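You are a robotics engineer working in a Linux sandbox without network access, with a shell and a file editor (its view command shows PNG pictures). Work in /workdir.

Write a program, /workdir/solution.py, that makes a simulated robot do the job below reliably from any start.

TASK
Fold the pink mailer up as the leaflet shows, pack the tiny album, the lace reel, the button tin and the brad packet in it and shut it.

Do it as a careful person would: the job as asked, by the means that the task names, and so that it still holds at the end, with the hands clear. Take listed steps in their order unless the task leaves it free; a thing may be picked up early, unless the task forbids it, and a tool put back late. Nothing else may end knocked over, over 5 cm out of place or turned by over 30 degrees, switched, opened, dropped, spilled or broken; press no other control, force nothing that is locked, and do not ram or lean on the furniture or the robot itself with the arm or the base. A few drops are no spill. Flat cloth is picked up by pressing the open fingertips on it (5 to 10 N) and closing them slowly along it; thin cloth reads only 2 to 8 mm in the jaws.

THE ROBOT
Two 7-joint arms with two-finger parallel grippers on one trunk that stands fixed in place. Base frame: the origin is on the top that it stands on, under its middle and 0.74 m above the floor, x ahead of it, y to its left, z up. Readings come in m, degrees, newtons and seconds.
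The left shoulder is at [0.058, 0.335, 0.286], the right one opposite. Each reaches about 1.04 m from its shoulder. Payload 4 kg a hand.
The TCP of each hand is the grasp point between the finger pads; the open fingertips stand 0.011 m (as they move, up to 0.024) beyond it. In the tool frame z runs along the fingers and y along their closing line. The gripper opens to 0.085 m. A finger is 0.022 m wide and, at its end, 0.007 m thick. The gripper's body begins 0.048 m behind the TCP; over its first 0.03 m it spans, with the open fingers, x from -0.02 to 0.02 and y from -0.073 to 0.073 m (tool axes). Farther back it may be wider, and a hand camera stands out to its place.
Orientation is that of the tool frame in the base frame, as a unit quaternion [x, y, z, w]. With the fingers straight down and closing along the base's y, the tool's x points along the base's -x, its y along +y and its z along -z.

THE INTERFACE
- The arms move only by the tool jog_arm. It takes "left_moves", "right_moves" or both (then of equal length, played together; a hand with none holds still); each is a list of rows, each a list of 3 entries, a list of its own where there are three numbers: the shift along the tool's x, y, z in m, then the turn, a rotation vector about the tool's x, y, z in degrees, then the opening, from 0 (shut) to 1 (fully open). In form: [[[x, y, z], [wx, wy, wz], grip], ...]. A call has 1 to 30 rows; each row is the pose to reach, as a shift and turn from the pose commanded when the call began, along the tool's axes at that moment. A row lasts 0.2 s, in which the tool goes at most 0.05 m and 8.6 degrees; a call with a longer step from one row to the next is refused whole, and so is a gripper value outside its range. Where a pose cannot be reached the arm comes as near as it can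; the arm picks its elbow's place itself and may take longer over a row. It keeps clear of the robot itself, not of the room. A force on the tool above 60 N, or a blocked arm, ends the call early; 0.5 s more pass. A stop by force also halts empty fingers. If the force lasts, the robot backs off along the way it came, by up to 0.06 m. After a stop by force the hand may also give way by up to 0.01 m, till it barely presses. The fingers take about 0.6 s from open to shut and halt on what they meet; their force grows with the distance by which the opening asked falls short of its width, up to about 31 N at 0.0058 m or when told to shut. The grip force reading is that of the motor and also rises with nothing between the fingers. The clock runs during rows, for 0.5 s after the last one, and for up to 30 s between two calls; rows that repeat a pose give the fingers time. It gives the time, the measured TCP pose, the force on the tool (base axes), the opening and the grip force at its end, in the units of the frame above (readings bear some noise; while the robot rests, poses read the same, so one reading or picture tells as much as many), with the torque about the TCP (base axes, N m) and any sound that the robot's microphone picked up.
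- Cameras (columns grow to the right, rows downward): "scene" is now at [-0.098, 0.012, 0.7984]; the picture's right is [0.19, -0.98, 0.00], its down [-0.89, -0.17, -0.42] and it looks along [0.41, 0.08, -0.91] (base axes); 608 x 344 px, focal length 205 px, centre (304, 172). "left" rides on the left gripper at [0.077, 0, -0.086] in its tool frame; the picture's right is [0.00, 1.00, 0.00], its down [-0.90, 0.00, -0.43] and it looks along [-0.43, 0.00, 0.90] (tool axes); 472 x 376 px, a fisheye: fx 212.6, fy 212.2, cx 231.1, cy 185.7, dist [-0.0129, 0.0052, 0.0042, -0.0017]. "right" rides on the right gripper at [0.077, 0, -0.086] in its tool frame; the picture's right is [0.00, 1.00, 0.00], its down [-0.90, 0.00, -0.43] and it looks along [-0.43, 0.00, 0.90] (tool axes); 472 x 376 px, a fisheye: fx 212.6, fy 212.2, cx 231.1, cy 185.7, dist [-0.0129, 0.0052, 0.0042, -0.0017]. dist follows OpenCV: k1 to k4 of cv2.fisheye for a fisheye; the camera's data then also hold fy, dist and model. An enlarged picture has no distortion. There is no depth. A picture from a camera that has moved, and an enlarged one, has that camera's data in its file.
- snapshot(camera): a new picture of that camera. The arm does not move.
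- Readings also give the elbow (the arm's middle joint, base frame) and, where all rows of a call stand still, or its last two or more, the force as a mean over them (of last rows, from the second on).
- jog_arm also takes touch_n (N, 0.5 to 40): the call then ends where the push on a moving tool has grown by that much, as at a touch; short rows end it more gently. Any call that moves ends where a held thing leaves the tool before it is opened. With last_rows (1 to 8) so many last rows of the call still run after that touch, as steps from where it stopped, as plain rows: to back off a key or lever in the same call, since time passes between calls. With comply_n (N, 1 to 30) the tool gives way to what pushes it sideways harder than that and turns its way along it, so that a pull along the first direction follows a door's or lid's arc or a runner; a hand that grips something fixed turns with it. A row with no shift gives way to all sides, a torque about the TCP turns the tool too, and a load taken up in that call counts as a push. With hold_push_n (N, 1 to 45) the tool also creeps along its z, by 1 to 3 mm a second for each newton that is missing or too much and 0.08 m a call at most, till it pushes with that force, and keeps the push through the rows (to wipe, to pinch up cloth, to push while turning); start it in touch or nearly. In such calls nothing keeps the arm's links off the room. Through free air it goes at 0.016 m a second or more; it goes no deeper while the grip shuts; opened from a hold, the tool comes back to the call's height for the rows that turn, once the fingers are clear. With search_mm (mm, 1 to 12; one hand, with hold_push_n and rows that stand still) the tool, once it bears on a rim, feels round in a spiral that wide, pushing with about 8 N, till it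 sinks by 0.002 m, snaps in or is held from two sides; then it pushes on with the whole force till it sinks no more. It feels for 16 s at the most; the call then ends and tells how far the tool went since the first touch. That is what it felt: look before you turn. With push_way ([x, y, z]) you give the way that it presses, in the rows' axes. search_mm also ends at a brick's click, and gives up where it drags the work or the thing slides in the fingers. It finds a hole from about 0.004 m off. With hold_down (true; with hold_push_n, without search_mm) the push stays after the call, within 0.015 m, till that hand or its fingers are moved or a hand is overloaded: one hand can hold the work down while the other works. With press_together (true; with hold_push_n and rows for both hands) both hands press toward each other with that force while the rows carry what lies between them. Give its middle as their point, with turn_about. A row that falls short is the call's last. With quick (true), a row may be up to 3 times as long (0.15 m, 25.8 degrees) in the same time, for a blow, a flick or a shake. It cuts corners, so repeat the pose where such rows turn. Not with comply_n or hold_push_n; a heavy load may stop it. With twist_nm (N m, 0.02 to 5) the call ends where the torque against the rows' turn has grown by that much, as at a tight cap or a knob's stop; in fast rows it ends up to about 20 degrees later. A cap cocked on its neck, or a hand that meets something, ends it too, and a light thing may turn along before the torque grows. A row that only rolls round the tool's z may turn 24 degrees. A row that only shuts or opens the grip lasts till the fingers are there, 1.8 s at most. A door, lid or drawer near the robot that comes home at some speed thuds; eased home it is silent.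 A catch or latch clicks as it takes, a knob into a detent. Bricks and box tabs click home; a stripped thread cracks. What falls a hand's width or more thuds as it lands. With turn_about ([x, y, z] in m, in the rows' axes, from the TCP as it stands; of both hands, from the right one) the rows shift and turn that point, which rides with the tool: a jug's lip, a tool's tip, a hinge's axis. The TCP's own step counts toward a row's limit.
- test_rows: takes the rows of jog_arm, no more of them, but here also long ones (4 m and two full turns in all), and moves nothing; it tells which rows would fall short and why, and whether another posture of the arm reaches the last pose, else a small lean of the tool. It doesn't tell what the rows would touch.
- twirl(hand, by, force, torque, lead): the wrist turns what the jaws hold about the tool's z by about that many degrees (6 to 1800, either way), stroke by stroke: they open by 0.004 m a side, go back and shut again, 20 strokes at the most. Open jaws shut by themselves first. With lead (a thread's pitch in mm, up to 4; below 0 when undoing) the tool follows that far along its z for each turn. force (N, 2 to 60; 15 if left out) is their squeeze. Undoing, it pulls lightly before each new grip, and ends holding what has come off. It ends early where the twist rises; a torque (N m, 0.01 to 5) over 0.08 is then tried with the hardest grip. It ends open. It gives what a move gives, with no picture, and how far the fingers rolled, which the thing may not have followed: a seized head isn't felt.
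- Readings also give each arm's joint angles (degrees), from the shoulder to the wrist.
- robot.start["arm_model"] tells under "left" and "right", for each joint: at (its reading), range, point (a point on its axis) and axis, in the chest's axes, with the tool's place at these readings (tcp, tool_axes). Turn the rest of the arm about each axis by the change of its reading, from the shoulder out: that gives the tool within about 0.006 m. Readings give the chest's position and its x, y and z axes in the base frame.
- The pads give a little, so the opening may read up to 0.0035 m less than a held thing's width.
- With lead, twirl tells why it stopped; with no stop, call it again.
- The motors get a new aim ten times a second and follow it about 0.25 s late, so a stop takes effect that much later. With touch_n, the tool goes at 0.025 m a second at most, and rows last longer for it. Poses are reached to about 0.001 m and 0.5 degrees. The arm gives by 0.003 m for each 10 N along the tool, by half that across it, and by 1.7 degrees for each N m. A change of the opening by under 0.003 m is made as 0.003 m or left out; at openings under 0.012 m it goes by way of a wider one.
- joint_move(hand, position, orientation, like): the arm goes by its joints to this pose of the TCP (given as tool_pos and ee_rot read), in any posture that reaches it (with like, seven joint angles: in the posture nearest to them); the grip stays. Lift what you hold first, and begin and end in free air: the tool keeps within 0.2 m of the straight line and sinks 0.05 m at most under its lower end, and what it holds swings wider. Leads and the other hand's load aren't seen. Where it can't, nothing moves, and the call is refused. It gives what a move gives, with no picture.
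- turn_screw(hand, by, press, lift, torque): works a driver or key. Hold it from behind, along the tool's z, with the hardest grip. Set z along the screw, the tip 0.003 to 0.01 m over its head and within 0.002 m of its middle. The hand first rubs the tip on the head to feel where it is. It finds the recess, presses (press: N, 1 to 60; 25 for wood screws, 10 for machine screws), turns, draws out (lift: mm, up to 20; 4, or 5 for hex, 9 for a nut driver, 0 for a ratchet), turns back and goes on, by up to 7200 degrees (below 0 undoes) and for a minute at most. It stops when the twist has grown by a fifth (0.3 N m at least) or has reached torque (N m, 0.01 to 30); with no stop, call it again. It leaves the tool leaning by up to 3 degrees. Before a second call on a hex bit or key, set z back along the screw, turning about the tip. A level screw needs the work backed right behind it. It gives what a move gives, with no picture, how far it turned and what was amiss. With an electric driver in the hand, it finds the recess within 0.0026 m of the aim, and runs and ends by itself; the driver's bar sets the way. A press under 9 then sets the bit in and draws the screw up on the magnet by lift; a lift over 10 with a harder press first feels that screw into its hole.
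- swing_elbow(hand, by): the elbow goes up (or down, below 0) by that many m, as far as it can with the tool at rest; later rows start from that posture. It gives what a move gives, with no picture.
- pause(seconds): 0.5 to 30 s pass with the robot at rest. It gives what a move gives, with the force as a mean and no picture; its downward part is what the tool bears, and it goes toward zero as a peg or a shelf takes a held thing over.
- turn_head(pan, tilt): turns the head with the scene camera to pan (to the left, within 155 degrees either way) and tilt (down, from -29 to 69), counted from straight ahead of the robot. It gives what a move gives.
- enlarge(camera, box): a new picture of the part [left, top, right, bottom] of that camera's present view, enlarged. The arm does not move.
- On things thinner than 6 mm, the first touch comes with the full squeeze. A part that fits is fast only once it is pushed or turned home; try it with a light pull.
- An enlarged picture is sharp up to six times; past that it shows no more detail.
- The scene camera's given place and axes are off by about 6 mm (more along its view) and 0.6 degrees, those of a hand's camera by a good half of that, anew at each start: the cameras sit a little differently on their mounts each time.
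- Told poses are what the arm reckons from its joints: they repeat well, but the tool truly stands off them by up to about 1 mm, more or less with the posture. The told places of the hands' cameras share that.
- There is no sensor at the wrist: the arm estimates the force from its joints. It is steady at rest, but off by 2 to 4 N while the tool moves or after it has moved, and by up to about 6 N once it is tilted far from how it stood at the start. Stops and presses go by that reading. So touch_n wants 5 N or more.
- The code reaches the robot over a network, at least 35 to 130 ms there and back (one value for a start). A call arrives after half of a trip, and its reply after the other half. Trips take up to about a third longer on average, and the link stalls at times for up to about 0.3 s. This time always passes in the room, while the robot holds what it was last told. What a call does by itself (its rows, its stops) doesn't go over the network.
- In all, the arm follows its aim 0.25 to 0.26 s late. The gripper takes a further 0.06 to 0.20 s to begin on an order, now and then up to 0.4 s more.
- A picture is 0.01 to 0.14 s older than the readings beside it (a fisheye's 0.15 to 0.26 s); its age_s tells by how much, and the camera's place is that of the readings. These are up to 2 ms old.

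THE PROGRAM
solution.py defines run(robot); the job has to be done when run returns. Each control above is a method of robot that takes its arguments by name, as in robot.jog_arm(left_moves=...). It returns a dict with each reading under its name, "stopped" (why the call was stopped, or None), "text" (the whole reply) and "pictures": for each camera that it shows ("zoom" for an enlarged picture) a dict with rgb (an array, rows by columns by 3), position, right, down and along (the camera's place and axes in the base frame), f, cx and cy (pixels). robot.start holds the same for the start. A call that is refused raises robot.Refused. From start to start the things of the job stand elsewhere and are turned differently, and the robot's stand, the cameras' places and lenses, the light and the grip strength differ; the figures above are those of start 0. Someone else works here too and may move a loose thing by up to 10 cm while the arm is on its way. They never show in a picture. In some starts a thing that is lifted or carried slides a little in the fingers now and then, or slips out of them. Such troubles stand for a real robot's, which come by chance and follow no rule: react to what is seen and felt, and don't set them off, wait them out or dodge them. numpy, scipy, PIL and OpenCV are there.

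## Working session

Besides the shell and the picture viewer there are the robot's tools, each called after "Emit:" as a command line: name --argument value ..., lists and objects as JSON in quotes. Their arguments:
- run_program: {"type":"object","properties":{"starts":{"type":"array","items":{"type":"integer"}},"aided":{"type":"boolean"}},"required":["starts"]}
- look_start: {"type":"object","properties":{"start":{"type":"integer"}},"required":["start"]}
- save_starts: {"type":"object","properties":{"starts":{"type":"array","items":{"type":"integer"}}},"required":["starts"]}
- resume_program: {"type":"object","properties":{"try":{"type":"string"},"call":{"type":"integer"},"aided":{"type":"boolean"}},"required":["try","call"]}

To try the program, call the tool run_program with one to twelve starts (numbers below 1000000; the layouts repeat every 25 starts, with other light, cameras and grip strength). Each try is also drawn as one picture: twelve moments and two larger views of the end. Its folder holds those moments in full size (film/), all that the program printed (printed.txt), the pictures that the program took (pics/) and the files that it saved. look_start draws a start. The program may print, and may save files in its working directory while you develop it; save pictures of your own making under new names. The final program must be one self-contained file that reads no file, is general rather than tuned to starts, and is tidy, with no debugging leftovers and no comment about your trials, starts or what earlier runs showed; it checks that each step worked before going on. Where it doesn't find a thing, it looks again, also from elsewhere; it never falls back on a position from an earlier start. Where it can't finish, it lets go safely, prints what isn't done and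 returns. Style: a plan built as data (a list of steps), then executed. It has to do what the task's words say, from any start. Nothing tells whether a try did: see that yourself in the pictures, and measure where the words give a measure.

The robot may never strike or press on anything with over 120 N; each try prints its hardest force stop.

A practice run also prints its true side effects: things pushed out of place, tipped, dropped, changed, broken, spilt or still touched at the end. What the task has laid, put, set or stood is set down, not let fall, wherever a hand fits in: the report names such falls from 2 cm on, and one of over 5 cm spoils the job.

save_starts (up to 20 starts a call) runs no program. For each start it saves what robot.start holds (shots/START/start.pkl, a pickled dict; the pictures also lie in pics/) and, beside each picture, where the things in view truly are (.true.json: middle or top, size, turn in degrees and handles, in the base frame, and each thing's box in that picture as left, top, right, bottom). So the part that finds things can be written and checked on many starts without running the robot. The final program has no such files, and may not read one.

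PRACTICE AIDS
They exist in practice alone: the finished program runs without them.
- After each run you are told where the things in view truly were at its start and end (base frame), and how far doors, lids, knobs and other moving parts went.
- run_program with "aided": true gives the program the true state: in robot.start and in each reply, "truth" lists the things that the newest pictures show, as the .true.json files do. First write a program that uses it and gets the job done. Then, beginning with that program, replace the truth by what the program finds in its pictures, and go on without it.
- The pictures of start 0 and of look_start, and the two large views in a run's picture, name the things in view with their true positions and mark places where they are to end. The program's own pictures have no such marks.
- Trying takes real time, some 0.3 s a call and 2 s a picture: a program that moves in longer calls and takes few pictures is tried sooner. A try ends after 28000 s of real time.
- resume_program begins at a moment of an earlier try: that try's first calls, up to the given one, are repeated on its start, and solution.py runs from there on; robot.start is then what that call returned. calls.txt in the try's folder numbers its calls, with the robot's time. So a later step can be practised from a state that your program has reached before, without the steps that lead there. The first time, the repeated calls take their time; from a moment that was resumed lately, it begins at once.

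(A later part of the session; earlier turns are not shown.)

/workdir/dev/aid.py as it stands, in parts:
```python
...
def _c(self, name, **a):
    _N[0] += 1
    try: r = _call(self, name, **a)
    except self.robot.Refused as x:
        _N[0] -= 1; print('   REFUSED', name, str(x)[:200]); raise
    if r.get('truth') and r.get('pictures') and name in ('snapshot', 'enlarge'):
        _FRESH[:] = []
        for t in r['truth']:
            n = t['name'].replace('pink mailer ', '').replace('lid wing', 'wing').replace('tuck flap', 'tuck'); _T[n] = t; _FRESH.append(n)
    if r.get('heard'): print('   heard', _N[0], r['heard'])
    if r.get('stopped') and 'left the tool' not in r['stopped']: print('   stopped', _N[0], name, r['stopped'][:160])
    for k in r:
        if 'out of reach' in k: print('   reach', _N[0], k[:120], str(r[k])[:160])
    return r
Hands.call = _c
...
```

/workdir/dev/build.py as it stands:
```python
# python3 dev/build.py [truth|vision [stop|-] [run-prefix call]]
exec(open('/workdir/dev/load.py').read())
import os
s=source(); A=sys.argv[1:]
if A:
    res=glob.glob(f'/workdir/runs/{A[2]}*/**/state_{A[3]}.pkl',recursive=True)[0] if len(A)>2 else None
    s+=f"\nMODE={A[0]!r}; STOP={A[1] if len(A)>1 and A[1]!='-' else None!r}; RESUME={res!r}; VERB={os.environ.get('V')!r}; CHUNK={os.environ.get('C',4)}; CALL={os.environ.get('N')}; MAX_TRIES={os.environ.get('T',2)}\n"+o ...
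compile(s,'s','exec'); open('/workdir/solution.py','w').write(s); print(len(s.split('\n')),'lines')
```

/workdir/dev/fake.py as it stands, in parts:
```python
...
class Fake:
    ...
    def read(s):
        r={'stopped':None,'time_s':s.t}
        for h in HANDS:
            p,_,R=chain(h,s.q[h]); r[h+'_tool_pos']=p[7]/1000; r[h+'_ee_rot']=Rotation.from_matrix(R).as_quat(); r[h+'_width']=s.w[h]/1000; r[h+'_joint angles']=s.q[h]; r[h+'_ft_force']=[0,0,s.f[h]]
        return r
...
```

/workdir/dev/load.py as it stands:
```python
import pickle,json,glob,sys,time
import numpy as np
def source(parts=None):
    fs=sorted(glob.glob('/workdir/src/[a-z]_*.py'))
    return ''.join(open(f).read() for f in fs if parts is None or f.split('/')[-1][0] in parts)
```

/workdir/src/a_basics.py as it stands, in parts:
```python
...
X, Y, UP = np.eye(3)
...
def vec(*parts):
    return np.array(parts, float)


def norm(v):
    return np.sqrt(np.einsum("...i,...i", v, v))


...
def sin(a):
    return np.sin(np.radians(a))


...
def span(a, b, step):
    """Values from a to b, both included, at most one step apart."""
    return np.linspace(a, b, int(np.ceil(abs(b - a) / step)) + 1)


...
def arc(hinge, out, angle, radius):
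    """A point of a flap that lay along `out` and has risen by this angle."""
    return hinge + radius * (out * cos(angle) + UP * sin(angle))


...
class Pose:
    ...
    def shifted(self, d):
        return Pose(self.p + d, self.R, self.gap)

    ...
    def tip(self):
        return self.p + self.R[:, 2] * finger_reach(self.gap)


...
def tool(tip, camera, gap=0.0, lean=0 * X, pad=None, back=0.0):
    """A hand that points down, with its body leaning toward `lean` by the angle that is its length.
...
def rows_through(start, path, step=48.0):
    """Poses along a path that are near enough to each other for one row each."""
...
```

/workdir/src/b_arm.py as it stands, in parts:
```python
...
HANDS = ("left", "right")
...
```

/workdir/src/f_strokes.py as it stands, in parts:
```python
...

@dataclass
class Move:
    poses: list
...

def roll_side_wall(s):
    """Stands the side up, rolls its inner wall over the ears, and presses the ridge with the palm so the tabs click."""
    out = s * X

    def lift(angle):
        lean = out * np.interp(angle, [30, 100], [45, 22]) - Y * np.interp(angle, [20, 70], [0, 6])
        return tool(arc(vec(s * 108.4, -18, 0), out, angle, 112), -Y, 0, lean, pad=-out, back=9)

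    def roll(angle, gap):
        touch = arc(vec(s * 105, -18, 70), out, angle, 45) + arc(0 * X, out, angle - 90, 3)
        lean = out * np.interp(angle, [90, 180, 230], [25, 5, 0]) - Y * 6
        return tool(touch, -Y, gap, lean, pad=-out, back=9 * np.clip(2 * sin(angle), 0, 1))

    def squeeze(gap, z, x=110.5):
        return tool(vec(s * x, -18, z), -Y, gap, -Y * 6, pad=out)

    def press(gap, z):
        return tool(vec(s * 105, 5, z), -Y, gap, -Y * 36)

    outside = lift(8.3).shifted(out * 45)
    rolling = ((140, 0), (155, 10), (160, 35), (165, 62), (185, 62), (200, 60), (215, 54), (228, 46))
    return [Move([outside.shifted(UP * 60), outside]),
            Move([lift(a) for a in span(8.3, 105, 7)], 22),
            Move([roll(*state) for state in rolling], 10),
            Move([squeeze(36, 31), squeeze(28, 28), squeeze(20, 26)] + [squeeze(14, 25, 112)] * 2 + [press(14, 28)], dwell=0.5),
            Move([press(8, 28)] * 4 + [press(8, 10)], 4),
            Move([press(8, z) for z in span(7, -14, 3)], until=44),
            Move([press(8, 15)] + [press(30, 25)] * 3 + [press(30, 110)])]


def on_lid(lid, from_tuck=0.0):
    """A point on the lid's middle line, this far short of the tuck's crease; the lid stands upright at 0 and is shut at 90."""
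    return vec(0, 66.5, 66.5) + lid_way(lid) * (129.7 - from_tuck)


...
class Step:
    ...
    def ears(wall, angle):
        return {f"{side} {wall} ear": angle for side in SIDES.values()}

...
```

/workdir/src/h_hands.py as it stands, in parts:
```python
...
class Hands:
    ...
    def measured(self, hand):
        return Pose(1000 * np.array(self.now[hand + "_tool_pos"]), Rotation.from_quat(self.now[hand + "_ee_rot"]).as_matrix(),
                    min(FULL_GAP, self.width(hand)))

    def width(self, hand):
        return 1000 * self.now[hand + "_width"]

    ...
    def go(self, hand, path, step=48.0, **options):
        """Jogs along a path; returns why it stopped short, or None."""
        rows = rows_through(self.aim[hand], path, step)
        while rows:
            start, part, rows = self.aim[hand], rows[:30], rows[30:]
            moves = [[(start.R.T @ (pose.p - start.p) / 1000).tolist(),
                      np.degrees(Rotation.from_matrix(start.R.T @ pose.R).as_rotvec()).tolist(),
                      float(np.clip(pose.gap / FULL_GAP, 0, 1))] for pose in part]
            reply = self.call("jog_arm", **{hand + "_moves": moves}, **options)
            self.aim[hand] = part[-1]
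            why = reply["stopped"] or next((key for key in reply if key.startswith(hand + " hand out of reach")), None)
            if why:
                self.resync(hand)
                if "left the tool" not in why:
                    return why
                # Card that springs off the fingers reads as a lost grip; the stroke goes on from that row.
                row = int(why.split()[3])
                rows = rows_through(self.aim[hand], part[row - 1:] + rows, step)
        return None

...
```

```bash
cd /workdir; for s in 1 13 20 21; do echo == $s; cut -c1-220 runs/078_start$s/printed.txt | grep -v "^   stopped" | head -70; done; nproc; free -g
```

```text
== 1
calibrated: error [ 0.1 -1.   0. ] mount [-3.4 -7.7  0.4 -0.3 -0.  -0.2]
#18 t=78 hfwu R24 w0 -> 54 moved [0, 1, 0] fw=54
#31 t=109 ffw R34 w0 -> 94 moved [0, 0, 0] fw=94 lfe=-42 rfe=-42
#44 t=129 DRAG ('left', 1, -22) n2 to [351, -361, -90] miss [1, 0, 0] lfe=-42 rfe=-42
#44 t=160 lbw L53 w0 -> 40 moved [0, 0, 0] bw=40 rfe=-42
#66 t=204 fbw L91 w0 -> 90 moved [-3, -1, 1] lbe=-12 rfe=-42 rbe=-12
#78 t=243 flbei L42 w0 -> 86 moved [0, 0, 0] bw=82 lbe=86 rfe=-42 rbe=-12
#94 t=263 flfei L37 w0 -> 86 moved [1, 0, 0] bw=82 lfe=86 rfe=-42 rbe=-12
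#100 t=302 frbei R27 w0 -> 85 moved [1, -3, 0] bw=81 lfe=86 lbe=86 rbe=85
#114 t=322 DRAG ('right', 1, 22) n2 to [370, -461, -90] miss [0, -1, 0] bw=80 lfe=86 rfe=-42 rbe=85
#114 t=350 frfei R34 w0 -> 88 moved [2, -5, 0] fw=88 bw=80 lfe=86 lbe=86
#137 t=386 hliwu L84 w0 -> 24 moved [0, 0, 0] fw=88 bw=80 liw=24 rfe=87 rbe=85
#152 t=401 DRAG ('right', 1, 22) n2 to [370, -421, -100] miss [0, 0, 0] bw=79 lfe=86 rfe=87 rbe=85
      171 m0.0 F [1, -1, 0] err [1, 0, -1] w 0 box [0, 0, 0] fw=90 bw=79 liw=24 rfe=87 rbe=85
      173 m1.0 F [-1, -2, 2] err [0, 1, 0] w 0 box [0, 0, 0] fw=90 bw=79 lfe=86 low=34 lwt=9 liw=44 rfe=87 rbe=85
      175 m1.8 F [-1, -1, 3] err [1, -1, 0] w 0 box [0, 0, 0] fw=89 bw=79 lfe=89 lbe=87 low=80 lwt=10 liw=48 rfe=87 rbe=85
      177 m2.0 F [2, -1, 1] err [1, 0, 0] w 46 box [0, 0, 0] fw=89 bw=80 lfe=90 lbe=90 low=90 lwt=12 liw=123 rfe=87 rbe=85
      180 m3.0 F [-4, -8, 4] err [1, -2, 2] w 10 box [2, 8, -4] fw=89 bw=82 lfe=90 lbe=90 low=90 lwt=54 liw=125 rfe=87 rbe=85
      183 m4.0 F [-6, -7, 15] err [1, 1, 12] w 10 box [2, 8, -4] fw=89 bw=83 lfe=90 lbe=90 low=90 lwt=60 liw=120 rfe=87 rbe=85
      192 m5.0 F [-17, -13, 41] err [2, 2, 31] w 11 box [2, 9, -4] fw=89 bw=84 lfe=90 lbe=90 low=90 lwt=69 liw=111 rfe=87 rbe=85
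      194 m6.0 F [-2, -2, -2] err [0, -1, 0] w 30 box [2, 9, -4] fw=89 bw=84 lfe=87 low=52 lwt=36 liw=71 rfe=87 rbe=85
#152 t=445 rlsi L37 w0 -> 0 moved [8, -4, -4] bw=84 lfe=87 rfe=87 rbe=85
      201 m0.0 F [3, 0, 0] err [0, 0, 0] w 0 box [0, 0, 0] fw=89 bw=84 lwt=36 rfe=87 rbe=85
      203 m1.0 F [2, -1, 1] err [0, 0, 1] w 0 box [0, 0, 0] fw=89 bw=84 lfe=87 low=52 lwt=36 liw=71 rfe=87 rbe=85
      205 m1.8 F [1, 0, 0] err [1, 0, 0] w 0 box [0, 0, 0] fw=89 bw=84 lfe=87 low=52 lwt=36 liw=71 rfe=87 rbe=85
      207 m2.0 F [1, 2, 14] err [2, 3, 17] w 49 box [0, 0, 0] fw=89 bw=85 lfe=87 lbe=102 low=60 lwt=43 liw=75 rfe=87 rbe=85
      210 m3.0 F [-1, -9, 18] err [6, -3, 16] w 35 box [0, 0, 0] fw=89 bw=87 lfe=86 lbe=84 low=45 lwt=44 liw=78 rfe=87 rbe=85
      339 m4.0 F [-15, -25, 44] err [6, -8, 30] w 35 box [8, 15, -9] fw=89 bw=87 lfe=94 lbe=96 low=38 lwt=54 liw=70 rfe=87 rbe=84
      341 m5.0 F [-17, -26, 48] err [6, -8, 54] w 35 box [8, 15, -9] fw=89 bw=87 lfe=96 lbe=97 low=38 lwt=54 liw=70 rfe=87 rbe=84
      344 m6.0 F [-1, -3, -2] err [0, 0, -1] w 30 box [8, 15, -9] fw=89 bw=87 lfe=86 low=40 lwt=37 liw=71 rfe=87 rbe=84
#197 t=760 rlsi L23 w0 -> 0 moved [12, -12, -9] bw=87 lfe=86 rfe=87 rbe=84
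Stopped: could not roll the left side in.
Not done: roll the left side in; hook the right inner wall up; roll the right side in; pack the tiny album; pack the lace reel; pack the button tin; pack the brad packet; bend the tuck; fold the left wing in; fold the ri
== 13
calibrated: error [-1.1 -1.5  0.4] mount [ -2.1  -5.2 -13.3  -0.4   0.5  -0.6]
#18 t=71 hfwu L26 w2 -> 53 moved [0, 1, 0] fw=53
#31 t=88 ffw L35 w9 -> 92 moved [0, 0, 0] fw=92 lfe=-39 rfe=-39
#38 t=112 DRAG ('right', -1, 0) n2 to [400, -280, -90] miss [0, 0, 0] lfe=-39 rfe=-39
#38 t=143 lbw L51 w0 -> 40 moved [0, 0, 0] bw=40 lfe=-39 rfe=-39
#58 t=188 fbw L70 w0 -> 90 moved [-4, 0, 1] lbe=-13 rfe=-39 rbe=-13
#70 t=231 flbei L48 w0 -> 86 moved [0, 0, 0] bw=82 lbe=86 rfe=-39 rbe=-13
#87 t=248 flfei L42 w0 -> 86 moved [0, 0, 0] fw=87 bw=82 lfe=86 lbe=86 rfe=-39 rbe=-13
#92 t=288 frbei R25 w0 -> 86 moved [1, -2, 0] fw=87 bw=82 lfe=86 lbe=86 rbe=86
#107 t=312 DRAG ('right', -1, 0) n2 to [420, -380, -80] miss [-1, 1, 0] bw=81 lfe=86 lbe=86 rfe=-39 rbe=86
#107 t=345 frfei R37 w0 -> 88 moved [3, -5, 0] fw=87 bw=81 lfe=86 lbe=86 rfe=88 rbe=86
#130 t=378 hliwu L94 w0 -> 21 moved [1, -1, 0] fw=87 bw=81 liw=21 rfe=88 rbe=86
      148 m0.0 F [3, -1, 2] err [0, 0, 0] w 0 box [0, 0, 0] fw=87 bw=81 liw=21 rfe=88 rbe=86
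      150 m1.0 F [-2, -1, 1] err [0, 0, 0] w 0 box [0, 0, 0] fw=87 bw=81 lfe=86 low=36 lwt=9 liw=40 rfe=88 rbe=86
      152 m1.8 F [0, 0, 3] err [0, -1, 0] w 0 box [0, 0, 0] fw=87 bw=81 lfe=89 lbe=88 low=84 lwt=9 liw=42 rfe=88 rbe=86
      154 m2.0 F [2, 0, 2] err [0, 0, 1] w 46 box [0, 0, 0] fw=87 bw=81 lfe=90 lbe=89 low=89 lwt=14 liw=122 rfe=88 rbe=86
      157 m3.0 F [4, -1, 0] err [2, -2, 0] w 15 box [1, 6, -3] fw=87 bw=82 lfe=90 lbe=90 low=90 lwt=50 liw=123 rfe=88 rbe=86
      159 m4.0 F [-5, -3, 14] err [1, 0, 10] w 10 box [1, 6, -3] fw=87 bw=83 lfe=90 lbe=90 low=90 lwt=59 liw=120 rfe=88 rbe=86
      168 m5.0 F [-19, -6, 42] err [2, 0, 30] w 11 box [1, 6, -3] fw=87 bw=84 lfe=90 lbe=90 low=90 lwt=78 liw=102 rfe=88 rbe=86
   heard 169 click, click
      170 m6.0 F [1, 1, 0] err [0, -1, 0] w 30 box [1, 6, -3] fw=88 bw=88 lfe=90 low=90 lwt=78 liw=101 rfe=88 rbe=86
#144 t=418 rlsi L42 w0 -> 90 moved [6, 0, -3] fw=88 bw=88 liw=101 rfe=88 rbe=86
#174 t=455 hriwu R90 w0 -> 20 moved [2, -7, -1] fw=88 bw=88 lwt=78 liw=101 riw=20
      194 m0.0 F [-1, 3, 0] err [0, 0, -1] w 0 box [0, 0, 0] fw=88 bw=88 lfe=90 lbe=90 low=90 lwt=78 liw=101 riw=20
      196 m1.0 F [0, 3, -1] err [0, -1, 0] w 0 box [1, 0, 0] fw=88 bw=88 lfe=90 lbe=90 low=90 lwt=78 liw=101 row=37 rwt=9 riw=39
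      198 m1.8 F [0, 3, 1] err [-1, 0, 0] w 0 box [1, 0, 0] fw=88 lfe=90 lbe=90 low=90 lwt=78 liw=101 rfe=89 rwt=8 riw=38
      200 m2.0 F [-1, 3, 3] err [0, 0, 0] w 47 box [1, 1, 0] lfe=90 lbe=90 low=90 lwt=78 liw=101 rfe=89 rbe=89 row=87 rwt=14 riw=122
      204 m3.0 F [-2, 0, -3] err [0, -1, -2] w 15 box [3, 6, 3] lfe=90 lbe=90 low=90 lwt=78 liw=101 rfe=90 rbe=90 row=90 rwt=46 riw=126
      206 m4.0 F [2, -2, 20] err [3, 1, 9] w 10 box [3, 6, 3] lfe=90 lbe=90 low=90 lwt=78 liw=101 rfe=90 rbe=90 row=90 rwt=60 riw=120
   heard 210 click, click
      212 m5.0 F [0, -5, 47] err [3, 1, 29] w 11 box [3, 6, 3] lfe=90 lbe=90 low=90 lwt=78 liw=101 rfe=90 rbe=90 row=90 rwt=87 riw=93
      214 m6.0 F [-2, 1, -2] err [0, 0, 0] w 30 box [3, 6, 3] fw=89 bw=89 lfe=90 lbe=90 low=90 lwt=78 liw=101 rwt=86 riw=93
#190 t=488 rrsi R14 w0 -> 90 moved [6, -2, 3] lwt=78 liw=101 riw=93
#216 t=527 pack the tiny album True [-0.1 -0.9] 0
#239 t=556 pack the lace reel True [-0.3  0.1] 76
#258 t=583 pack the button tin True [0.7 0.7] -76
#277 t=636 pack the brad packet True [ 0.1 -0.2] 0
#297 t=671 bt L58 w0 -> 63 moved [1, 0, 0] lw=-6 rwt=86 riw=93
#310 t=698 flwi L60 w0 -> 91 moved [0, 0, 0] t=63 rwt=86 riw=93
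#319 t=732 frwi R49 w0 -> 13 moved [-8, -6, -5] lwt=78 liw=101 lw=92 riw=88 rw=13
#334 t=748 frwi R64 w0 -> 6 moved [4, -1, 0] lwt=79 liw=100 lw=92 rwt=92 rw=6
Stopped: could not fold the right wing in.
Not done: fold the right wing in; shut the lid
== 20
calibrated: error [ 0.8  0.5 -0. ] mount [-6.1 -2.2 -2.7 -0.2  0.5  0.1]
#18 t=70 hfwu R9 w0 -> 56 moved [-1, -7, 0] fw=56
#32 t=115 ffw L44 w0 -> 92 moved [0, 2, 0] fw=92 lfe=-40 rfe=-40
#47 t=136 DRAG ('right', -1, 0) n2 to [453, -158, -90] miss [0, 0, 0] lfe=-40 rfe=-40
#47 t=166 lbw L50 w0 -> 41 moved [0, 0, 0] bw=41 lfe=-40 rfe=-40
#67 t=212 fbw L48 w0 -> 90 moved [-4, 0, 1] lbe=-13 rfe=-40 rbe=-13
#79 t=256 flbei L48 w0 -> 85 moved [1, 0, 0] bw=82 lbe=85 rfe=-40 rbe=-13
#96 t=273 flfei L41 w0 -> 87 moved [0, 0, 0] fw=88 bw=82 lfe=87 lbe=85 rfe=-40 rbe=-13
#101 t=312 frbei R42 w0 -> 86 moved [1, -1, 0] fw=88 bw=83 lfe=87 lbe=85 rbe=86
#115 t=328 frfei R5 w0 -> 87 moved [1, -1, 0] fw=88 bw=83 lfe=87 lbe=85 rfe=87 rbe=86
#120 t=367 hliwu L83 w0 -> 23 moved [0, 0, 0] fw=88 bw=83 liw=23 rfe=87 rbe=86
      141 m0.0 F [-2, 1, -1] err [0, 0, 0] w 0 box [0, 0, 0] fw=88 bw=83 liw=23 rfe=87 rbe=86
      143 m1.0 F [-2, 2, -1] err [0, 0, 1] w 0 box [0, 0, 0] fw=88 bw=83 lfe=87 low=34 lwt=9 liw=43 rfe=87 rbe=86
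      145 m1.8 F [-3, 3, 1] err [0, 0, 0] w 0 box [0, 0, 0] fw=88 bw=83 lfe=89 low=81 lwt=10 liw=47 rfe=87 rbe=86
      147 m2.0 F [1, 1, 3] err [0, 0, 0] w 47 box [0, 0, 0] fw=88 bw=83 lfe=89 lbe=89 low=88 lwt=12 liw=124 rfe=87 rbe=86
      151 m3.0 F [2, 2, -1] err [2, 0, 0] w 13 box [0, 4, -1] fw=88 bw=84 lfe=90 lbe=90 low=90 lwt=51 liw=123 rfe=87 rbe=86
      153 m4.0 F [-4, 1, 17] err [0, 2, 9] w 10 box [0, 4, -1] fw=88 bw=84 lfe=90 lbe=90 low=90 lwt=60 liw=119 rfe=87 rbe=86
   heard 155 click, click
      160 m5.0 F [-7, -4, 45] err [0, 1, 29] w 10 box [0, 4, -1] fw=88 bw=88 lfe=90 lbe=90 low=90 lwt=91 liw=90 rfe=87 rbe=86
      162 m6.0 F [-3, 4, 1] err [0, 0, 0] w 30 box [0, 4, -1] fw=88 bw=88 lfe=90 low=90 lwt=90 liw=90 rfe=87 rbe=86
#135 t=407 rlsi L42 w0 -> 90 moved [4, 0, -1] fw=88 bw=88 rfe=87 rbe=86
#164 t=445 hriwu R46 w0 -> 23 moved [1, -1, 0] fw=88 bw=88 riw=23
#181 t=468 DRAG ('right', 1, 0) n2 to [472, 162, -90] miss [-1, 0, 0] bw=88 rfe=87 rbe=86
      204 m0.0 F [-1, -2, 0] err [0, -1, 0] w 0 box [0, 1, 0] fw=90 bw=88 lfe=90 lbe=90 low=90 lwt=89 liw=90 riw=23
      206 m1.0 F [2, -1, 0] err [0, 0, 1] w 0 box [0, 1, 0] fw=90 bw=88 lfe=90 lbe=90 low=90 lwt=89 liw=90 row=36 rwt=8 riw=42
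      208 m1.8 F [2, -1, 1] err [0, 0, 1] w 0 box [0, 1, 0] fw=90 bw=88 lfe=90 lbe=90 low=90 lwt=89 liw=90 rwt=9 riw=43
      210 m2.0 F [-1, 0, 2] err [-1, 0, 1] w 47 box [0, 1, 0] lfe=90 lbe=90 low=90 lwt=89 liw=90 rfe=89 rbe=89 row=87 rwt=11 riw=124
      213 m3.0 F [1, -4, 1] err [-1, -1, -1] w 13 box [0, 8, 3] lfe=90 lbe=90 low=90 lwt=89 liw=90 rfe=90 rbe=90 row=90 rwt=51 riw=124
      215 m4.0 F [6, -5, 19] err [1, 2, 9] w 10 box [0, 8, 3] lfe=90 lbe=90 low=90 lwt=89 liw=90 rfe=90 rbe=90 row=90 rwt=60 riw=120
   heard 220 click, click
      222 m5.0 F [7, -6, 46] err [0, 1, 30] w 11 box [0, 8, 3] lfe=90 lbe=90 low=90 lwt=89 liw=90 rfe=90 rbe=90 row=90 rwt=86 riw=95
      224 m6.0 F [0, 0, -1] err [0, 0, 0] w 30 box [0, 8, 3] fw=90 bw=89 lfe=90 lbe=90 low=90 lwt=89 liw=90 rwt=85 riw=94
#181 t=529 rrsi R42 w0 -> 90 moved [8, 0, 3] riw=94
#226 t=562 pack the tiny album True [-0.4 -0.7] 0
#245 t=594 pack the lace reel True [-0.3 -0.4] 1
#264 t=624 pack the button tin True [-0.3 -0.7] -31
#282 t=652 pack the brad packet True [ 0.2 -0. ] 0
#300 t=681 bt R66 w1 -> 63 moved [0, -1, 0] rw=-7
#311 t=713 flwi L39 w0 -> 93 moved [-1, 2, 1] lw=93 rwt=85 riw=95 rw=-7
#325 t=749 frwi R76 w0 -> 93 moved [0, -1, 0] lw=93 rwt=84 riw=95 rw=93
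#339 t=797 sl L28 w0 -> 91 moved [1, 1, 0] rwt=84 riw=95 rw=93
The mailer is folded, packed and shut.
== 21
calibrated: error [-0.6 -0.4 -0.2] mount [  0.6  -3.3 -11.9  -0.6  -0.1  -0.1]
#18 t=69 hfwu L26 w0 -> 57 moved [1, 1, 0] fw=57
#31 t=94 ffw L62 w0 -> 93 moved [0, 0, 0] fw=93 lfe=-41 rfe=-41
#38 t=114 DRAG ('right', -1, 0) n2 to [430, -237, -90] miss [0, 1, 0] lfe=-41 rfe=-41
#38 t=149 lbw L58 w0 -> 40 moved [1, 0, 0] bw=40 lfe=-41 rfe=-41
#58 t=194 fbw L60 w0 -> 90 moved [-2, 0, 1] lbe=-14 rfe=-41 rbe=-14
#70 t=236 flbei L48 w0 -> 85 moved [0, 0, 0] bw=82 lbe=85 rfe=-41 rbe=-14
#87 t=259 flfei L43 w0 -> 87 moved [0, 0, 0] fw=88 bw=82 lfe=87 lbe=85 rfe=-41 rbe=-13
#94 t=294 frbei R34 w0 -> 85 moved [1, -2, 0] fw=88 bw=82 lfe=87 lbe=85 rbe=85
#109 t=312 DRAG ('right', 1, 0) n2 to [471, -317, -80] miss [0, -1, 0] bw=81 lfe=87 lbe=85 rfe=-41 rbe=85
#109 t=339 frfei R43 w0 -> 87 moved [3, -3, 0] fw=88 bw=81 lfe=87 lbe=85 rfe=87 rbe=85
#132 t=377 hliwu L110 w0 -> 22 moved [1, -1, 0] fw=88 bw=80 liw=22 rfe=87 rbe=85
      152 m0.0 F [1, 0, -3] err [0, 0, 0] w 0 box [0, 0, 0] fw=88 bw=80 liw=22 rfe=87 rbe=85
      154 m1.0 F [-1, -1, -3] err [0, 0, 1] w 0 box [0, 0, 0] fw=88 bw=80 lfe=87 low=35 lwt=9 liw=42 rfe=87 rbe=85
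      156 m1.8 F [-2, 0, 0] err [0, 0, 0] w 0 box [0, 0, 0] fw=88 bw=80 lfe=89 lbe=88 low=82 lwt=10 liw=44 rfe=87 rbe=85
      158 m2.0 F [1, 0, 2] err [1, 0, 1] w 47 box [0, 0, 0] fw=88 bw=81 lfe=90 lbe=89 low=89 lwt=12 liw=124 rfe=87 rbe=85
      161 m3.0 F [3, -3, 0] err [2, -3, 0] w 14 box [1, 7, -3] fw=88 bw=82 lfe=90 lbe=90 low=90 lwt=50 liw=122 rfe=87 rbe=85
      163 m4.0 F [-5, -5, 14] err [0, 0, 10] w 11 box [1, 7, -3] fw=88 bw=83 lfe=90 lbe=90 low=90 lwt=59 liw=121 rfe=87 rbe=85
      172 m5.0 F [-15, -10, 44] err [1, 0, 30] w 11 box [1, 7, -3] fw=88 bw=84 lfe=90 lbe=90 low=90 lwt=75 liw=104 rfe=87 rbe=85
      174 m6.0 F [1, 0, -1] err [0, 0, 0] w 30 box [1, 7, -3] fw=88 bw=84 lfe=87 low=52 lwt=38 liw=70 rfe=87 rbe=85
#147 t=414 rlsi L42 w0 -> 0 moved [8, 0, -3] fw=88 bw=84 lfe=87 rfe=87 rbe=85
      181 m0.0 F [0, 0, 0] err [0, 0, 0] w 0 box [0, 0, 0] fw=88 bw=84 lwt=38 rfe=87 rbe=85
      183 m1.0 F [1, 0, -1] err [0, 0, 0] w 0 box [0, 0, 0] fw=88 bw=84 lfe=87 low=52 lwt=38 liw=70 rfe=87 rbe=85
      185 m1.8 F [0, -1, -1] err [0, -1, 0] w 0 box [0, 0, 0] fw=88 bw=84 lfe=87 low=52 lwt=38 liw=70 rfe=87 rbe=85
      187 m2.0 F [2, 2, 16] err [3, 2, 17] w 55 box [0, 0, 0] fw=88 bw=86 lfe=87 lbe=107 low=64 lwt=46 liw=71 rfe=87 rbe=85
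      190 m3.0 F [-1, -4, 9] err [3, -4, 12] w 56 box [0, 0, 0] fw=88 bw=87 lfe=87 lbe=85 low=52 lwt=44 liw=75 rfe=87 rbe=85
      193 m4.0 F [0, 1, 25] err [5, 0, 25] w 72 box [0, 1, 0] fw=88 bw=87 lfe=85 lbe=84 low=46 lwt=54 liw=67 rfe=87 rbe=85
      199 m5.0 F [-11, -4, 44] err [5, 0, 48] w 72 box [0, 1, 0] fw=88 bw=88 lfe=86 lbe=86 low=45 lwt=61 liw=60 rfe=87 rbe=85
      201 m6.0 F [1, 1, -1] err [0, 0, -3] w 32 box [0, 1, 0] fw=88 bw=88 lfe=85 lbe=85 lwt=40 liw=70 rfe=87 rbe=85
#176 t=456 rlsi L42 w0 -> 0 moved [1, 0, 0] fw=88 bw=83 lfe=85 rfe=87 rbe=85
Stopped: could not roll the left side in.
Not done: roll the left side in; hook the right inner wall up; roll the right side in; pack the tiny album; pack the lace reel; pack the button tin; pack the brad packet; bend the tuck; fold the left wing in; fold the ri
2
               total        used        free      shared  buff/cache   available
Mem:               3           0           3           0           0           3
Swap:              0           0           0
```

```bash
cd /workdir; cat sheet.py; ls runs/078_start21 runs/078_start21/pics | head -120; sed -n 150,176p runs/078_start21/calls.txt | cut -c1-200
```

```text
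import sys,glob,cv2,numpy as np,os
run=sorted(glob.glob('runs/*'))[-1] if sys.argv[1]=='-' else glob.glob('runs/'+sys.argv[1]+'*')[0]
pat=sys.argv[2] if len(sys.argv)>2 else '*'
fs=[f for p in pat.split(',') for f in glob.glob(f'{run}/pics/{p}.png') if not os.path.basename(f).startswith('000')]
fs=sorted(set(fs))
if len(sys.argv)>3: fs=eval('fs['+sys.argv[3]+']')
cols=int(sys.argv[4]) if len(sys.argv)>4 else 3
sc=float(sys.argv[5]) if len(sys.argv)>5 else 1
ims=[(255*(cv2.imread(f)/255.)**float(os.environ.get("G",1))).astype("u1") for f in fs]
H=max(i.shape[0] for i in ims);W=max(i.shape[1] for i in ims)
o=np.zeros((H*((len(ims)+cols-1)//cols),W*min(cols,len(ims)),3),'u1')
for k,(i,f) in enumerate(zip(ims,fs)):
    cv2.putText(i,os.path.basename(f)[:-4],(3,15),0,.5,(0,255,255),1)
    o[k//cols*H:k//cols*H+i.shape[0],k%cols*W:k%cols*W+i.shape[1]]=i
cv2.imwrite('pics/s.png',cv2.resize(o,None,fx=sc,fy=sc,interpolation=cv2.INTER_AREA));print(run,len(fs))
runs/078_start21:
calls.txt
film
film.png
log.pkl
pics
printed.txt
solution.py
state_109.pkl
state_132.pkl
state_147.pkl
state_176.pkl
state_18.pkl
state_31.pkl
state_38.pkl
state_58.pkl
state_70.pkl
state_87.pkl
state_94.pkl

runs/078_start21/pics:
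000_left.json
000_left.png
000_right.json
000_right.png
000_scene.json
000_scene.png
005_scene.json
005_scene.png
007_zoom.json
007_zoom.png
008_right.json
008_right.png
011_zoom.json
011_zoom.png
012_right.json
012_right.png
015_zoom.json
015_zoom.png
016_right.json
016_right.png
018_zoom.json
018_zoom.png
019_scene.json
019_scene.png
020_scene.json
020_scene.png
021_zoom.json
021_zoom.png
025_zoom.json
025_zoom.png
028_zoom.json
028_zoom.png
037_zoom.json
037_zoom.png
047_zoom.json
047_zoom.png
054_zoom.json
054_zoom.png
059_zoom.json
059_zoom.png
063_zoom.json
063_zoom.png
066_zoom.json
066_zoom.png
073_zoom.json
073_zoom.png
076_zoom.json
076_zoom.png
079_zoom.json
079_zoom.png
087_zoom.json
087_zoom.png
092_zoom.json
092_zoom.png
095_zoom.json
095_zoom.png
108_zoom.json
108_zoom.png
116_zoom.json
116_zoom.png
124_zoom.json
124_zoom.png
127_zoom.json
127_zoom.png
133_zoom.json
133_zoom.png
140_zoom.json
140_zoom.png
144_zoom.json
144_zoom.png
148_zoom.json
148_zoom.png
152_zoom.json
152_zoom.png
159_zoom.json
159_zoom.png
164_zoom.json
164_zoom.png
167_zoom.json
167_zoom.png
175_zoom.json
175_zoom.png
180_zoom.json
180_zoom.png
183_zoom.json
183_zoom.png
185_zoom.json
185_zoom.png
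187_zoom.json
187_zoom.png
190_zoom.json
190_zoom.png
192_zoom.json
192_zoom.png
201_zoom.json
201_zoom.png
204_zoom.json
204_zoom.png
206_zoom.json
150 383.3 s jog_arm
151 384.6 s jog_arm
152 384.7 s enlarge
153 387.3 s jog_arm
154 387.4 s enlarge
155 389.4 s jog_arm
156 389.4 s enlarge
157 392.9 s jog_arm
158 392.9 s enlarge
159 396.0 s jog_arm
160 397.1 s pause
161 397.1 s enlarge
162 399.5 s jog_arm
163 399.6 s enlarge
164 400.6 s jog_arm
165 401.6 s jog_arm
166 402.6 s jog_arm
167 403.5 s jog_arm
168 404.5 s jog_arm
169 405.5 s jog_arm
170 406.5 s jog_arm
171 407.4 s jog_arm
172 407.5 s enlarge
173 409.5 s jog_arm
174 409.6 s enlarge
175 414.3 s joint_move
176 414.4 s enlarge
```

```bash
cd /workdir; ls runs/078_start21/pics/*zoom.png | sed -n 27,42p; python3 sheet.py 078_start21 '180_zoom,183_zoom,185_zoom,187_zoom,190_zoom,192_zoom,201_zoom,204_zoom,206_zoom' ':' 3 0.9
```

```text
runs/078_start21/pics/148_zoom.png
runs/078_start21/pics/152_zoom.png
runs/078_start21/pics/159_zoom.png
runs/078_start21/pics/164_zoom.png
runs/078_start21/pics/167_zoom.png
runs/078_start21/pics/175_zoom.png
runs/078_start21/pics/180_zoom.png
runs/078_start21/pics/183_zoom.png
runs/078_start21/pics/185_zoom.png
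runs/078_start21/pics/187_zoom.png
runs/078_start21/pics/190_zoom.png
runs/078_start21/pics/192_zoom.png
runs/078_start21/pics/201_zoom.png
runs/078_start21/pics/204_zoom.png
runs/078_start21/pics/206_zoom.png
runs/078_start21/pics/211_zoom.png
runs/078_start21 9
```

View /workdir/pics/s.png

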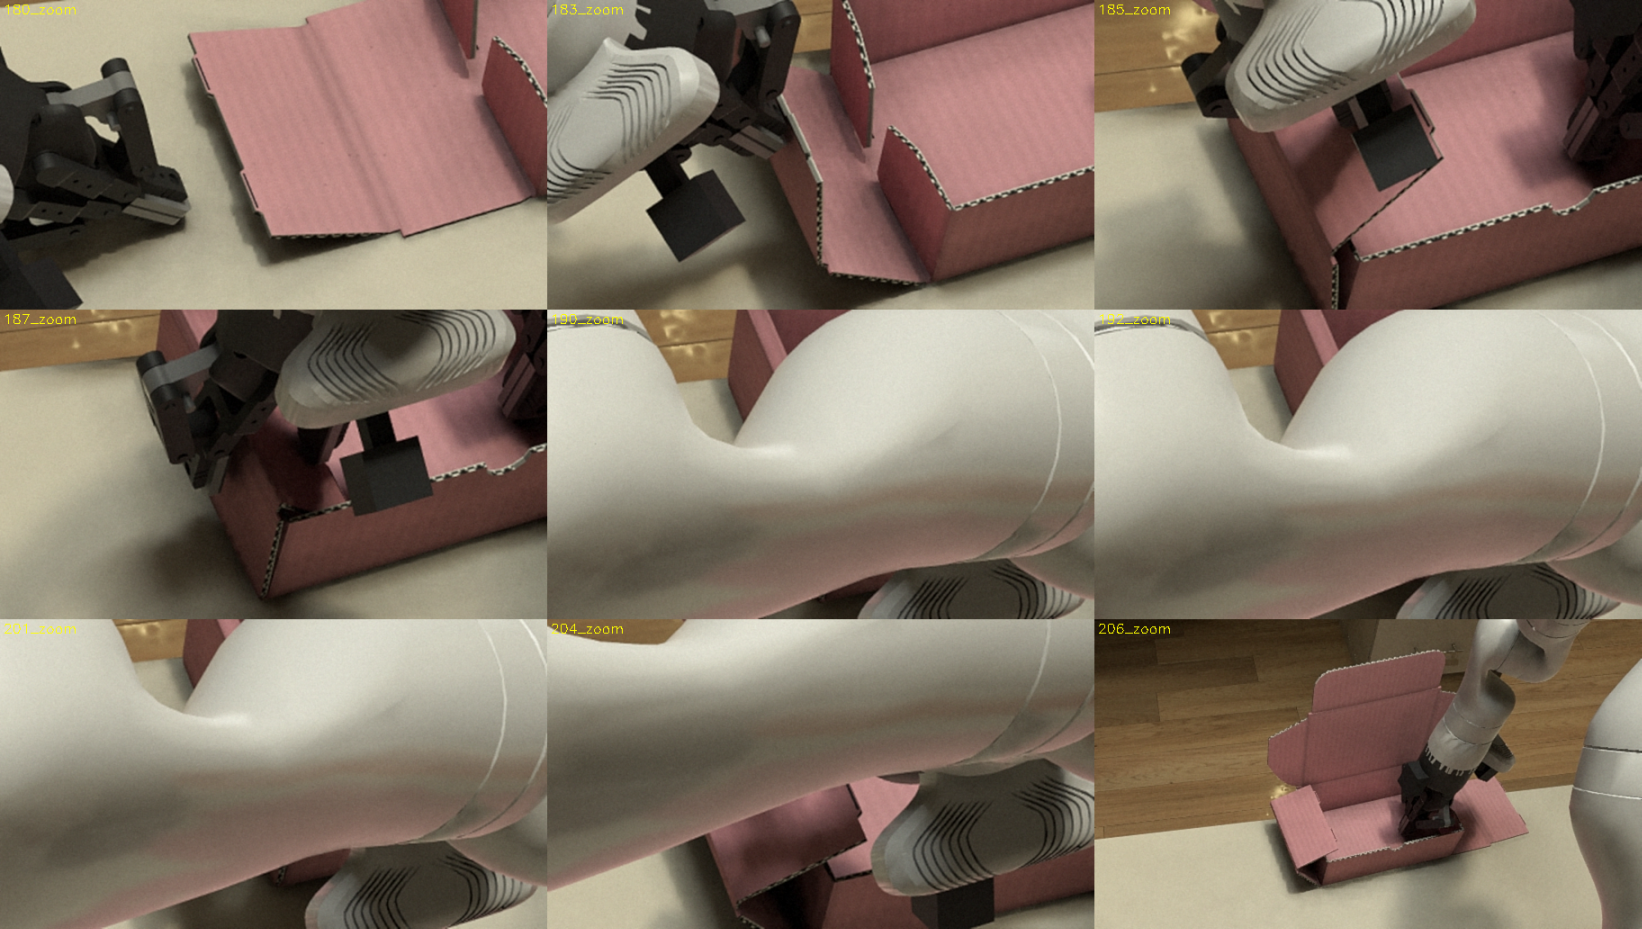

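```bash
cd /workdir; cat dev/clear.py; python3 - <<'E'
import re
p='src/f_strokes.py'; s=open(p).read()
a=s.index('def roll_side_wall'); b=s.index('def on_lid')
s=s[:a]+'''def latch_side_wall(s):
    """Squeezes the inner wall against the outer one, leans over, and presses the ridge with the palm so the tabs click."""
    def at(gap, z, lean=6, x=110.5):
        pose = tool(vec(s * x, ROLL_AT, z), -Y, gap, -Y * lean, pad=s * X)
        return pose.shifted(pose.R[:, 2] * 18)

    return [Move([at(36, 49), at(28, 46), at(20, 44)] + [at(14, 43, 6, 112)] * 2 + [at(14, 43, 36, 112)], dwell=0.5),
            Move([at(8, 43, 36, 109)] * 4 + [at(8, 25, 36, 109)], 4),
            Move([at(8, z, 36, 109) for z in span(22, -2, 3)], until=46),
            Move([at(8, 30, 36, 109)] + [at(30, 40, 36, 120)] * 3 + [at(30, 125, 36, 120)])]


def roll_side_wall(s):
    """Stands the side up and rolls its inner wall over the ears."""
    out = s * X

    def lift(angle):
        lean = out * np.interp(angle, [30, 100], [45, 22]) - Y * np.interp(angle, [20, 70], [0, 6])
        return tool(arc(vec(s * 108.4, ROLL_AT, 0), out, angle, 112), -Y, 0, lean, pad=-out, back=9)

    def roll(angle, gap):
        touch = arc(vec(s * 105, ROLL_AT, 70), out, angle, 45) + arc(0 * X, out, angle - 90, 3)
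        lean = out * np.interp(angle, [90, 180, 230], [25, 5, 0]) - Y * 6
        return tool(touch, -Y, gap, lean, pad=-out, back=9 * np.clip(2 * sin(angle), 0, 1))

    outside = lift(8.3).shifted(out * 45)
    rolling = ((140, 0), (155, 10), (160, 35), (165, 62), (185, 62), (200, 60), (215, 54), (228, 46))
    return [Move([outside.shifted(UP * 60), outside]),
            Move([lift(a) for a in span(8.3, 105, 7)], 22),
            Move([roll(*state) for state in rolling], 10)] + latch_side_wall(s)


'''+s[b:]
s=s.replace('''@dataclass
class Move:''','''ROLL_AT = 8.0


@dataclass
class Move:''')
open(p,'w').write(s)
E
V=roll C=8 T=1 python3 dev/build.py truth 1 078_start21 147
```

```text
exec(open('/workdir/dev/load.py').read()); exec(source())
def hand_pts(p):
    B=HAND_BALLS[1:].copy(); g=p.gap/2
    f=np.array([(x,sg*(g+w),z,r) for sg in (-1,1) for x in(-6,6) for z,w,r in((18,4,5),(8,4,5),(-2,4,5),(-14,10,8),(-28,20,10))],float)
    B=np.r_[B[1:],f]; return p.p+B[:,:3]@p.R.T,B[:,3]
def dense(angles,name):
    R,t=folded(angles)[name]; return np.r_[face_of(PANELS[name][3],5),rim_of(PANELS[name][3],3)[0]]@R.T+t
def check(moves,angles,names,label,var=None):
    poses=[p for m in moves for p in m.poses]; o=label+':'
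    for n in names:
        T=cKDTree(dense(angles,n)); d=[]
        for p in poses:
            c,r=hand_pts(p); x=T.query(c)[0]-r-1.5; d.append((x.min(),x.argmin()))
        i=int(np.argmin([v[0] for v in d])); o+=f' {n} {d[i][0]:.0f}@{i}/{len(poses)}b{d[i][1]};'
    print(o)
if __name__=='__main__':
  for wing in (0,15):
    A=dict(FLAT); A.update({'front wall':91,'back wall':90,'right wing':wing,'right front ear':-40})
    check(fold_ear(1,1),A,['lid','right wing','front wall','right front ear','floor','right outer wall'],'back ear')
    A['right back ear']=88
    check(fold_ear(1,-1),A,['lid','right wing','front wall','right back ear'],'front ear')
    A['right front ear']=88
    check(hook(vec(176.6,0,0),X,68,-Y,60),A,['lid','right wing','right back ear'],'hook')
    check(roll_side_wall(1),A,['lid','right wing','front wall','back wall','tuck'],'roll')
    for h in holders(52,-12,(0,),(10,22)): check([Move([h,h.shifted(UP*50),h.shifted(UP*100)])],A,['lid','front wall','right back ear'],'holder')
  ps=push_back_wall(1,-18,158,0,60)[1].poses
  for a,p in list(zip(span(-18,158,8),ps))[::2]:
    A=dict(FLAT); A.update({'front wall':91,'back wall':a}); check([Move([p])],A,['right wing','lid','right back ear'],f'{a:.0f} wrist {(p.p-p.R[:,2]*HAND).round()}')
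1758 lines
```

```bash
cd /workdir; python3 dev/clear.py | grep roll
```

```text
roll: lid 6@25/50b3; right wing 6@26/50b3; front wall -8@44/50b7; back wall 40@46/50b21; tuck 9@18/50b3;
roll: lid 6@25/50b3; right wing 3@28/50b3; front wall -8@44/50b7; back wall 40@46/50b21; tuck 9@18/50b3;
```

Emit:
resume_program --try "078_start21" --call 147 --aided true

```text
start 21: the program ran to its end; ended at 1919 s after 1069 calls; force stops 0; side effects: swap box is still touched; picture: runs/079_start21/film.png
truly, at the start (base frame, m): pink mailer middle [0.358, -0.247, 0.002], turned 144.0 degrees; tiny album middle [0.344, 0.155, 0.014], turned 118.0 degrees; pink mailer inside top [0.355, -0.25, 0.003], turned 144.0 degrees; lace reel middle [0.308, 0.232, 0.014], turned 115.0 degrees; button tin middle [0.435, 0.197, 0.014], turned 107.0 degrees; brad packet middle [0.4, 0.271, 0.013], turned 111.0 degrees; pink mailer left front ear middle [0.524, -0.248, 0.002], turned to -0.0 degrees (shut 90.0, open 0.0); pink mailer front wall middle [0.416, -0.167, 0.002], turned to 0.0 degrees (shut 90.0, open 0.0); pink mailer left outer wall middle [0.471, -0.33, 0.002], turned to 0.0 degrees (shut 90.0, open 0.0); pink mailer left wall top middle [0.5, -0.352, 0.002], turned to 0.0 degrees (shut 90.0, open 0.0); pink mailer left inner wall middle [0.528, -0.373, 0.002], turned to 0.0 degrees (shut 90.0, open 0.0); wooden goods platter middle [0.372, 0.212, 0.005], turned 115.0 degrees; pink mailer left back ear middle [0.408, -0.405, 0.002], turned to 0.0 degrees (shut 90.0, open 0.0); pink mailer right front ear middle [0.307, -0.088, 0.002], turned to -0.0 degrees (shut 90.0, open 0.0); pink mailer back wall middle [0.299, -0.326, 0.002], turned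 to -0.0 degrees (shut 90.0, open 0.0); pink mailer right outer wall middle [0.244, -0.163, 0.002], turned to 0.0 degrees (shut 90.0, open 0.0)
truly, at the end (base frame, m): pink mailer middle [0.478, -0.326, 0.002], turned -79.0 degrees; tiny album middle [0.344, 0.155, 0.014], turned 118.0 degrees; pink mailer inside top [0.482, -0.325, 0.003], turned -79.0 degrees; lace reel middle [0.308, 0.232, 0.014], turned 115.0 degrees; button tin middle [0.435, 0.197, 0.014], turned 107.0 degrees; brad packet middle [0.4, 0.271, 0.013], turned 111.0 degrees; pink mailer right front ear middle [0.463, -0.438, 0.033], turned to 85.8 degrees (shut 90.0, open 0.0); pink mailer right back ear middle [0.535, -0.425, 0.033], turned to 83.6 degrees (shut 90.0, open 0.0); pink mailer front wall middle [0.413, -0.339, 0.034], turned to 89.8 degrees (shut 90.0, open 0.0); pink mailer right outer wall middle [0.505, -0.465, 0.002], turned to 0.2 degrees (shut 90.0, open 0.0); pink mailer back wall middle [0.544, -0.313, 0.034], turned to 89.6 degrees (shut 90.0, open 0.0); pink mailer right wall top middle [0.512, -0.5, 0.002], turned to -0.2 degrees (shut 90.0, open 0.0); pink mailer lid middle [0.544, -0.313, 0.131], turned to 0.1 degrees (shut 90.0, open 0.0); pink mailer right lid wing middle [0.568, -0.432, 0.133], turned to 0.0 degrees (shut 90.0, open 0.0); pink mailer left inner wall middle [0.459, -0.227, 0.034], turned to 86.5 degrees (shut 90.0, open 0.0); pink mailer right inner wall middle [0.519, -0.534, 0.002], turned to -0.1 degrees (shut 90.0, open 0.0)
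truly, parts that move: pink mailer left front ear turns from 90 (shut) to 0 (open) degrees: -0 at the start, -75.8 to 152.1 on the way, 89.8 at the end; pink mailer front wall turns from 90 (shut) to 0 (open) degrees: 0 at the start, 0 to 160.4 on the way, 89.8 at the end; pink mailer left outer wall turns from 90 (shut) to 0 (open) degrees: 0 at the start, -0.1 to 90.4 on the way, 89.6 at the end; pink mailer left wall top turns from 90 (shut) to 0 (open) degrees: 0 at the start, -0.1 to 94.5 on the way, 92.9 at the end; pink mailer left inner wall turns from 90 (shut) to 0 (open) degrees: 0 at the start, 0 to 123.8 on the way, 86.5 at the end; pink mailer left back ear turns from 90 (shut) to 0 (open) degrees: 0 at the start, -27.8 to 149.5 on the way, 89.6 at the end; pink mailer right front ear turns from 90 (shut) to 0 (open) degrees: -0 at the start, -75.8 to 152.9 on the way, 85.8 at the end; pink mailer back wall turns from 90 (shut) to 0 (open) degrees: -0 at the start, -0.1 to 147.8 on the way, 89.6 at the end
      153 m0.0 F [1, 0, -1] err [0, 0, 0] w 0 box [0, 0, 0] fw=88 bw=80 liw=22 rfe=87 rbe=85
      155 m1.0 F [-3, -1, -1] err [0, 0, -1] w 0 box [0, 0, 0] fw=88 bw=80 lbe=85 low=33 lwt=10 liw=44 rfe=87 rbe=85
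      157 m1.8 F [-1, 1, 0] err [0, 0, -1] w 0 box [0, 0, 0] fw=88 bw=80 lbe=88 low=82 lwt=11 liw=46 rfe=87 rbe=85
      159 m2.0 F [2, -1, 0] err [0, 0, -1] w 46 box [0, 0, 0] fw=88 bw=81 lfe=90 lbe=90 low=89 lwt=13 liw=124 rfe=87 rbe=85
      162 m3.0 F [3, -3, 0] err [2, -1, 0] w 15 box [0, 2, -1] fw=88 bw=82 lfe=90 lbe=90 low=90 lwt=51 liw=122 rfe=87 rbe=85
      164 m4.0 F [-4, -4, 13] err [1, 1, 8] w 10 box [0, 2, -1] fw=88 bw=83 lfe=90 lbe=90 low=90 lwt=59 liw=120 rfe=87 rbe=85
   heard 169 click, click
      1211 m5.0 F [-10, -5, 47] err [6, 2, 31] w 10 box [6, 4, 0] fw=90 bw=90 lfe=90 lbe=90 low=90 lwt=94 liw=86 rfe=86 rbe=84
      1213 m6.0 F [2, 1, -2] err [0, 0, 0] w 30 box [6, 4, 0] fw=90 bw=90 lbe=90 low=90 lwt=93 liw=86 rfe=86 rbe=84
#148 t=1919 rlsi L41 w0 -> 90 moved [5, -5, 0] liw=86 rfe=86 rbe=84
stopped for the test
```

```bash
cd /workdir; grep -h "left the tool" runs/0[5-7]*/printed.txt | head -5 | cut -c1-300; sed -n 160,180p runs/079_start21/calls.txt; ls runs/079_start21/pics
```

```text
   STOP stopped in row 2 (left hand): the held thing left the tool; the commanded pose is now the measured one
   STOP stopped in row 2 (left hand): the held thing left the tool; the commanded pose is now the measured one
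   STOP stopped in row 3 (right hand): the held thing left the tool; the commanded pose is now the
   STOP stopped in row 3 (left hand): the held thing left the tool; the commanded pose is now the 
   STOP stopped in row 3 (left hand): the held thing left the tool; the commanded pose is now the 
160 406.6 s jog_arm
161 407.7 s pause
162 407.8 s enlarge
163 411.1 s jog_arm
164 411.1 s enlarge
165 412.1 s jog_arm
166 413.1 s jog_arm
167 414.1 s jog_arm
168 415.1 s jog_arm
169 416.0 s jog_arm
170 417.5 s jog_arm
171 418.9 s jog_arm
172 420.3 s jog_arm
173 421.7 s jog_arm
174 423.2 s jog_arm
175 424.6 s jog_arm
176 426.0 s jog_arm
177 427.5 s jog_arm
178 428.9 s jog_arm
179 430.3 s jog_arm
180 431.8 s jog_arm
1271_zoom.json
1271_zoom.png
1273_zoom.json
1273_zoom.png
1276_zoom.json
1276_zoom.png
176_zoom.json
176_zoom.png
177_scene.json
177_scene.png
182_zoom.json
182_zoom.png
185_zoom.json
185_zoom.png
187_zoom.json
187_zoom.png
189_zoom.json
189_zoom.png
192_zoom.json
192_zoom.png
194_zoom.json
194_zoom.png
```

```bash
cd /workdir; python3 - <<'E'
p='src/h_hands.py'; s=open(p).read()
s=s.replace('''        rows = rows_through(self.aim[hand], path, step)
        while rows:
''','''        rows, restarts = rows_through(self.aim[hand], path, step), 0
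        while rows:
''')
s=s.replace('''                if "left the tool" not in why:
                    return why
''','''                restarts += 1
                if "left the tool" not in why or restarts > 2 + len(path):
                    return why
''')
open(p,'w').write(s)
p='dev/aid.py'; s=open(p).read()
s=s.replace('''    if r.get('heard'): print('   heard', _N[0], r['heard'])
''','''    if r.get('heard'): print('   heard', _N[0], r['heard'])
    if VERB and name == 'jog_arm':
        for h in HANDS:
            if h + '_moves' in a and len(a[h + '_moves']) <= 2 and norm(np.array(r[h + '_ft_force'])) > 12: print('        F', _N[0], np.round(r[h + '_ft_force']).tolist(), 'z %.1f' % self.measured(h).tip[2], 'w %.1f' % self.width(h), (r['stopped'] or '')[:60])
''')
open(p,'w').write(s)
p='src/f_strokes.py'; s=open(p).read()
s=s.replace('ROLL_AT = 8.0','ROLL_AT = 2.0')
open(p,'w').write(s)
E
V=roll C=8 T=1 N=147 python3 dev/build.py truth 1 078_start21 147
```

```text
1762 lines
```

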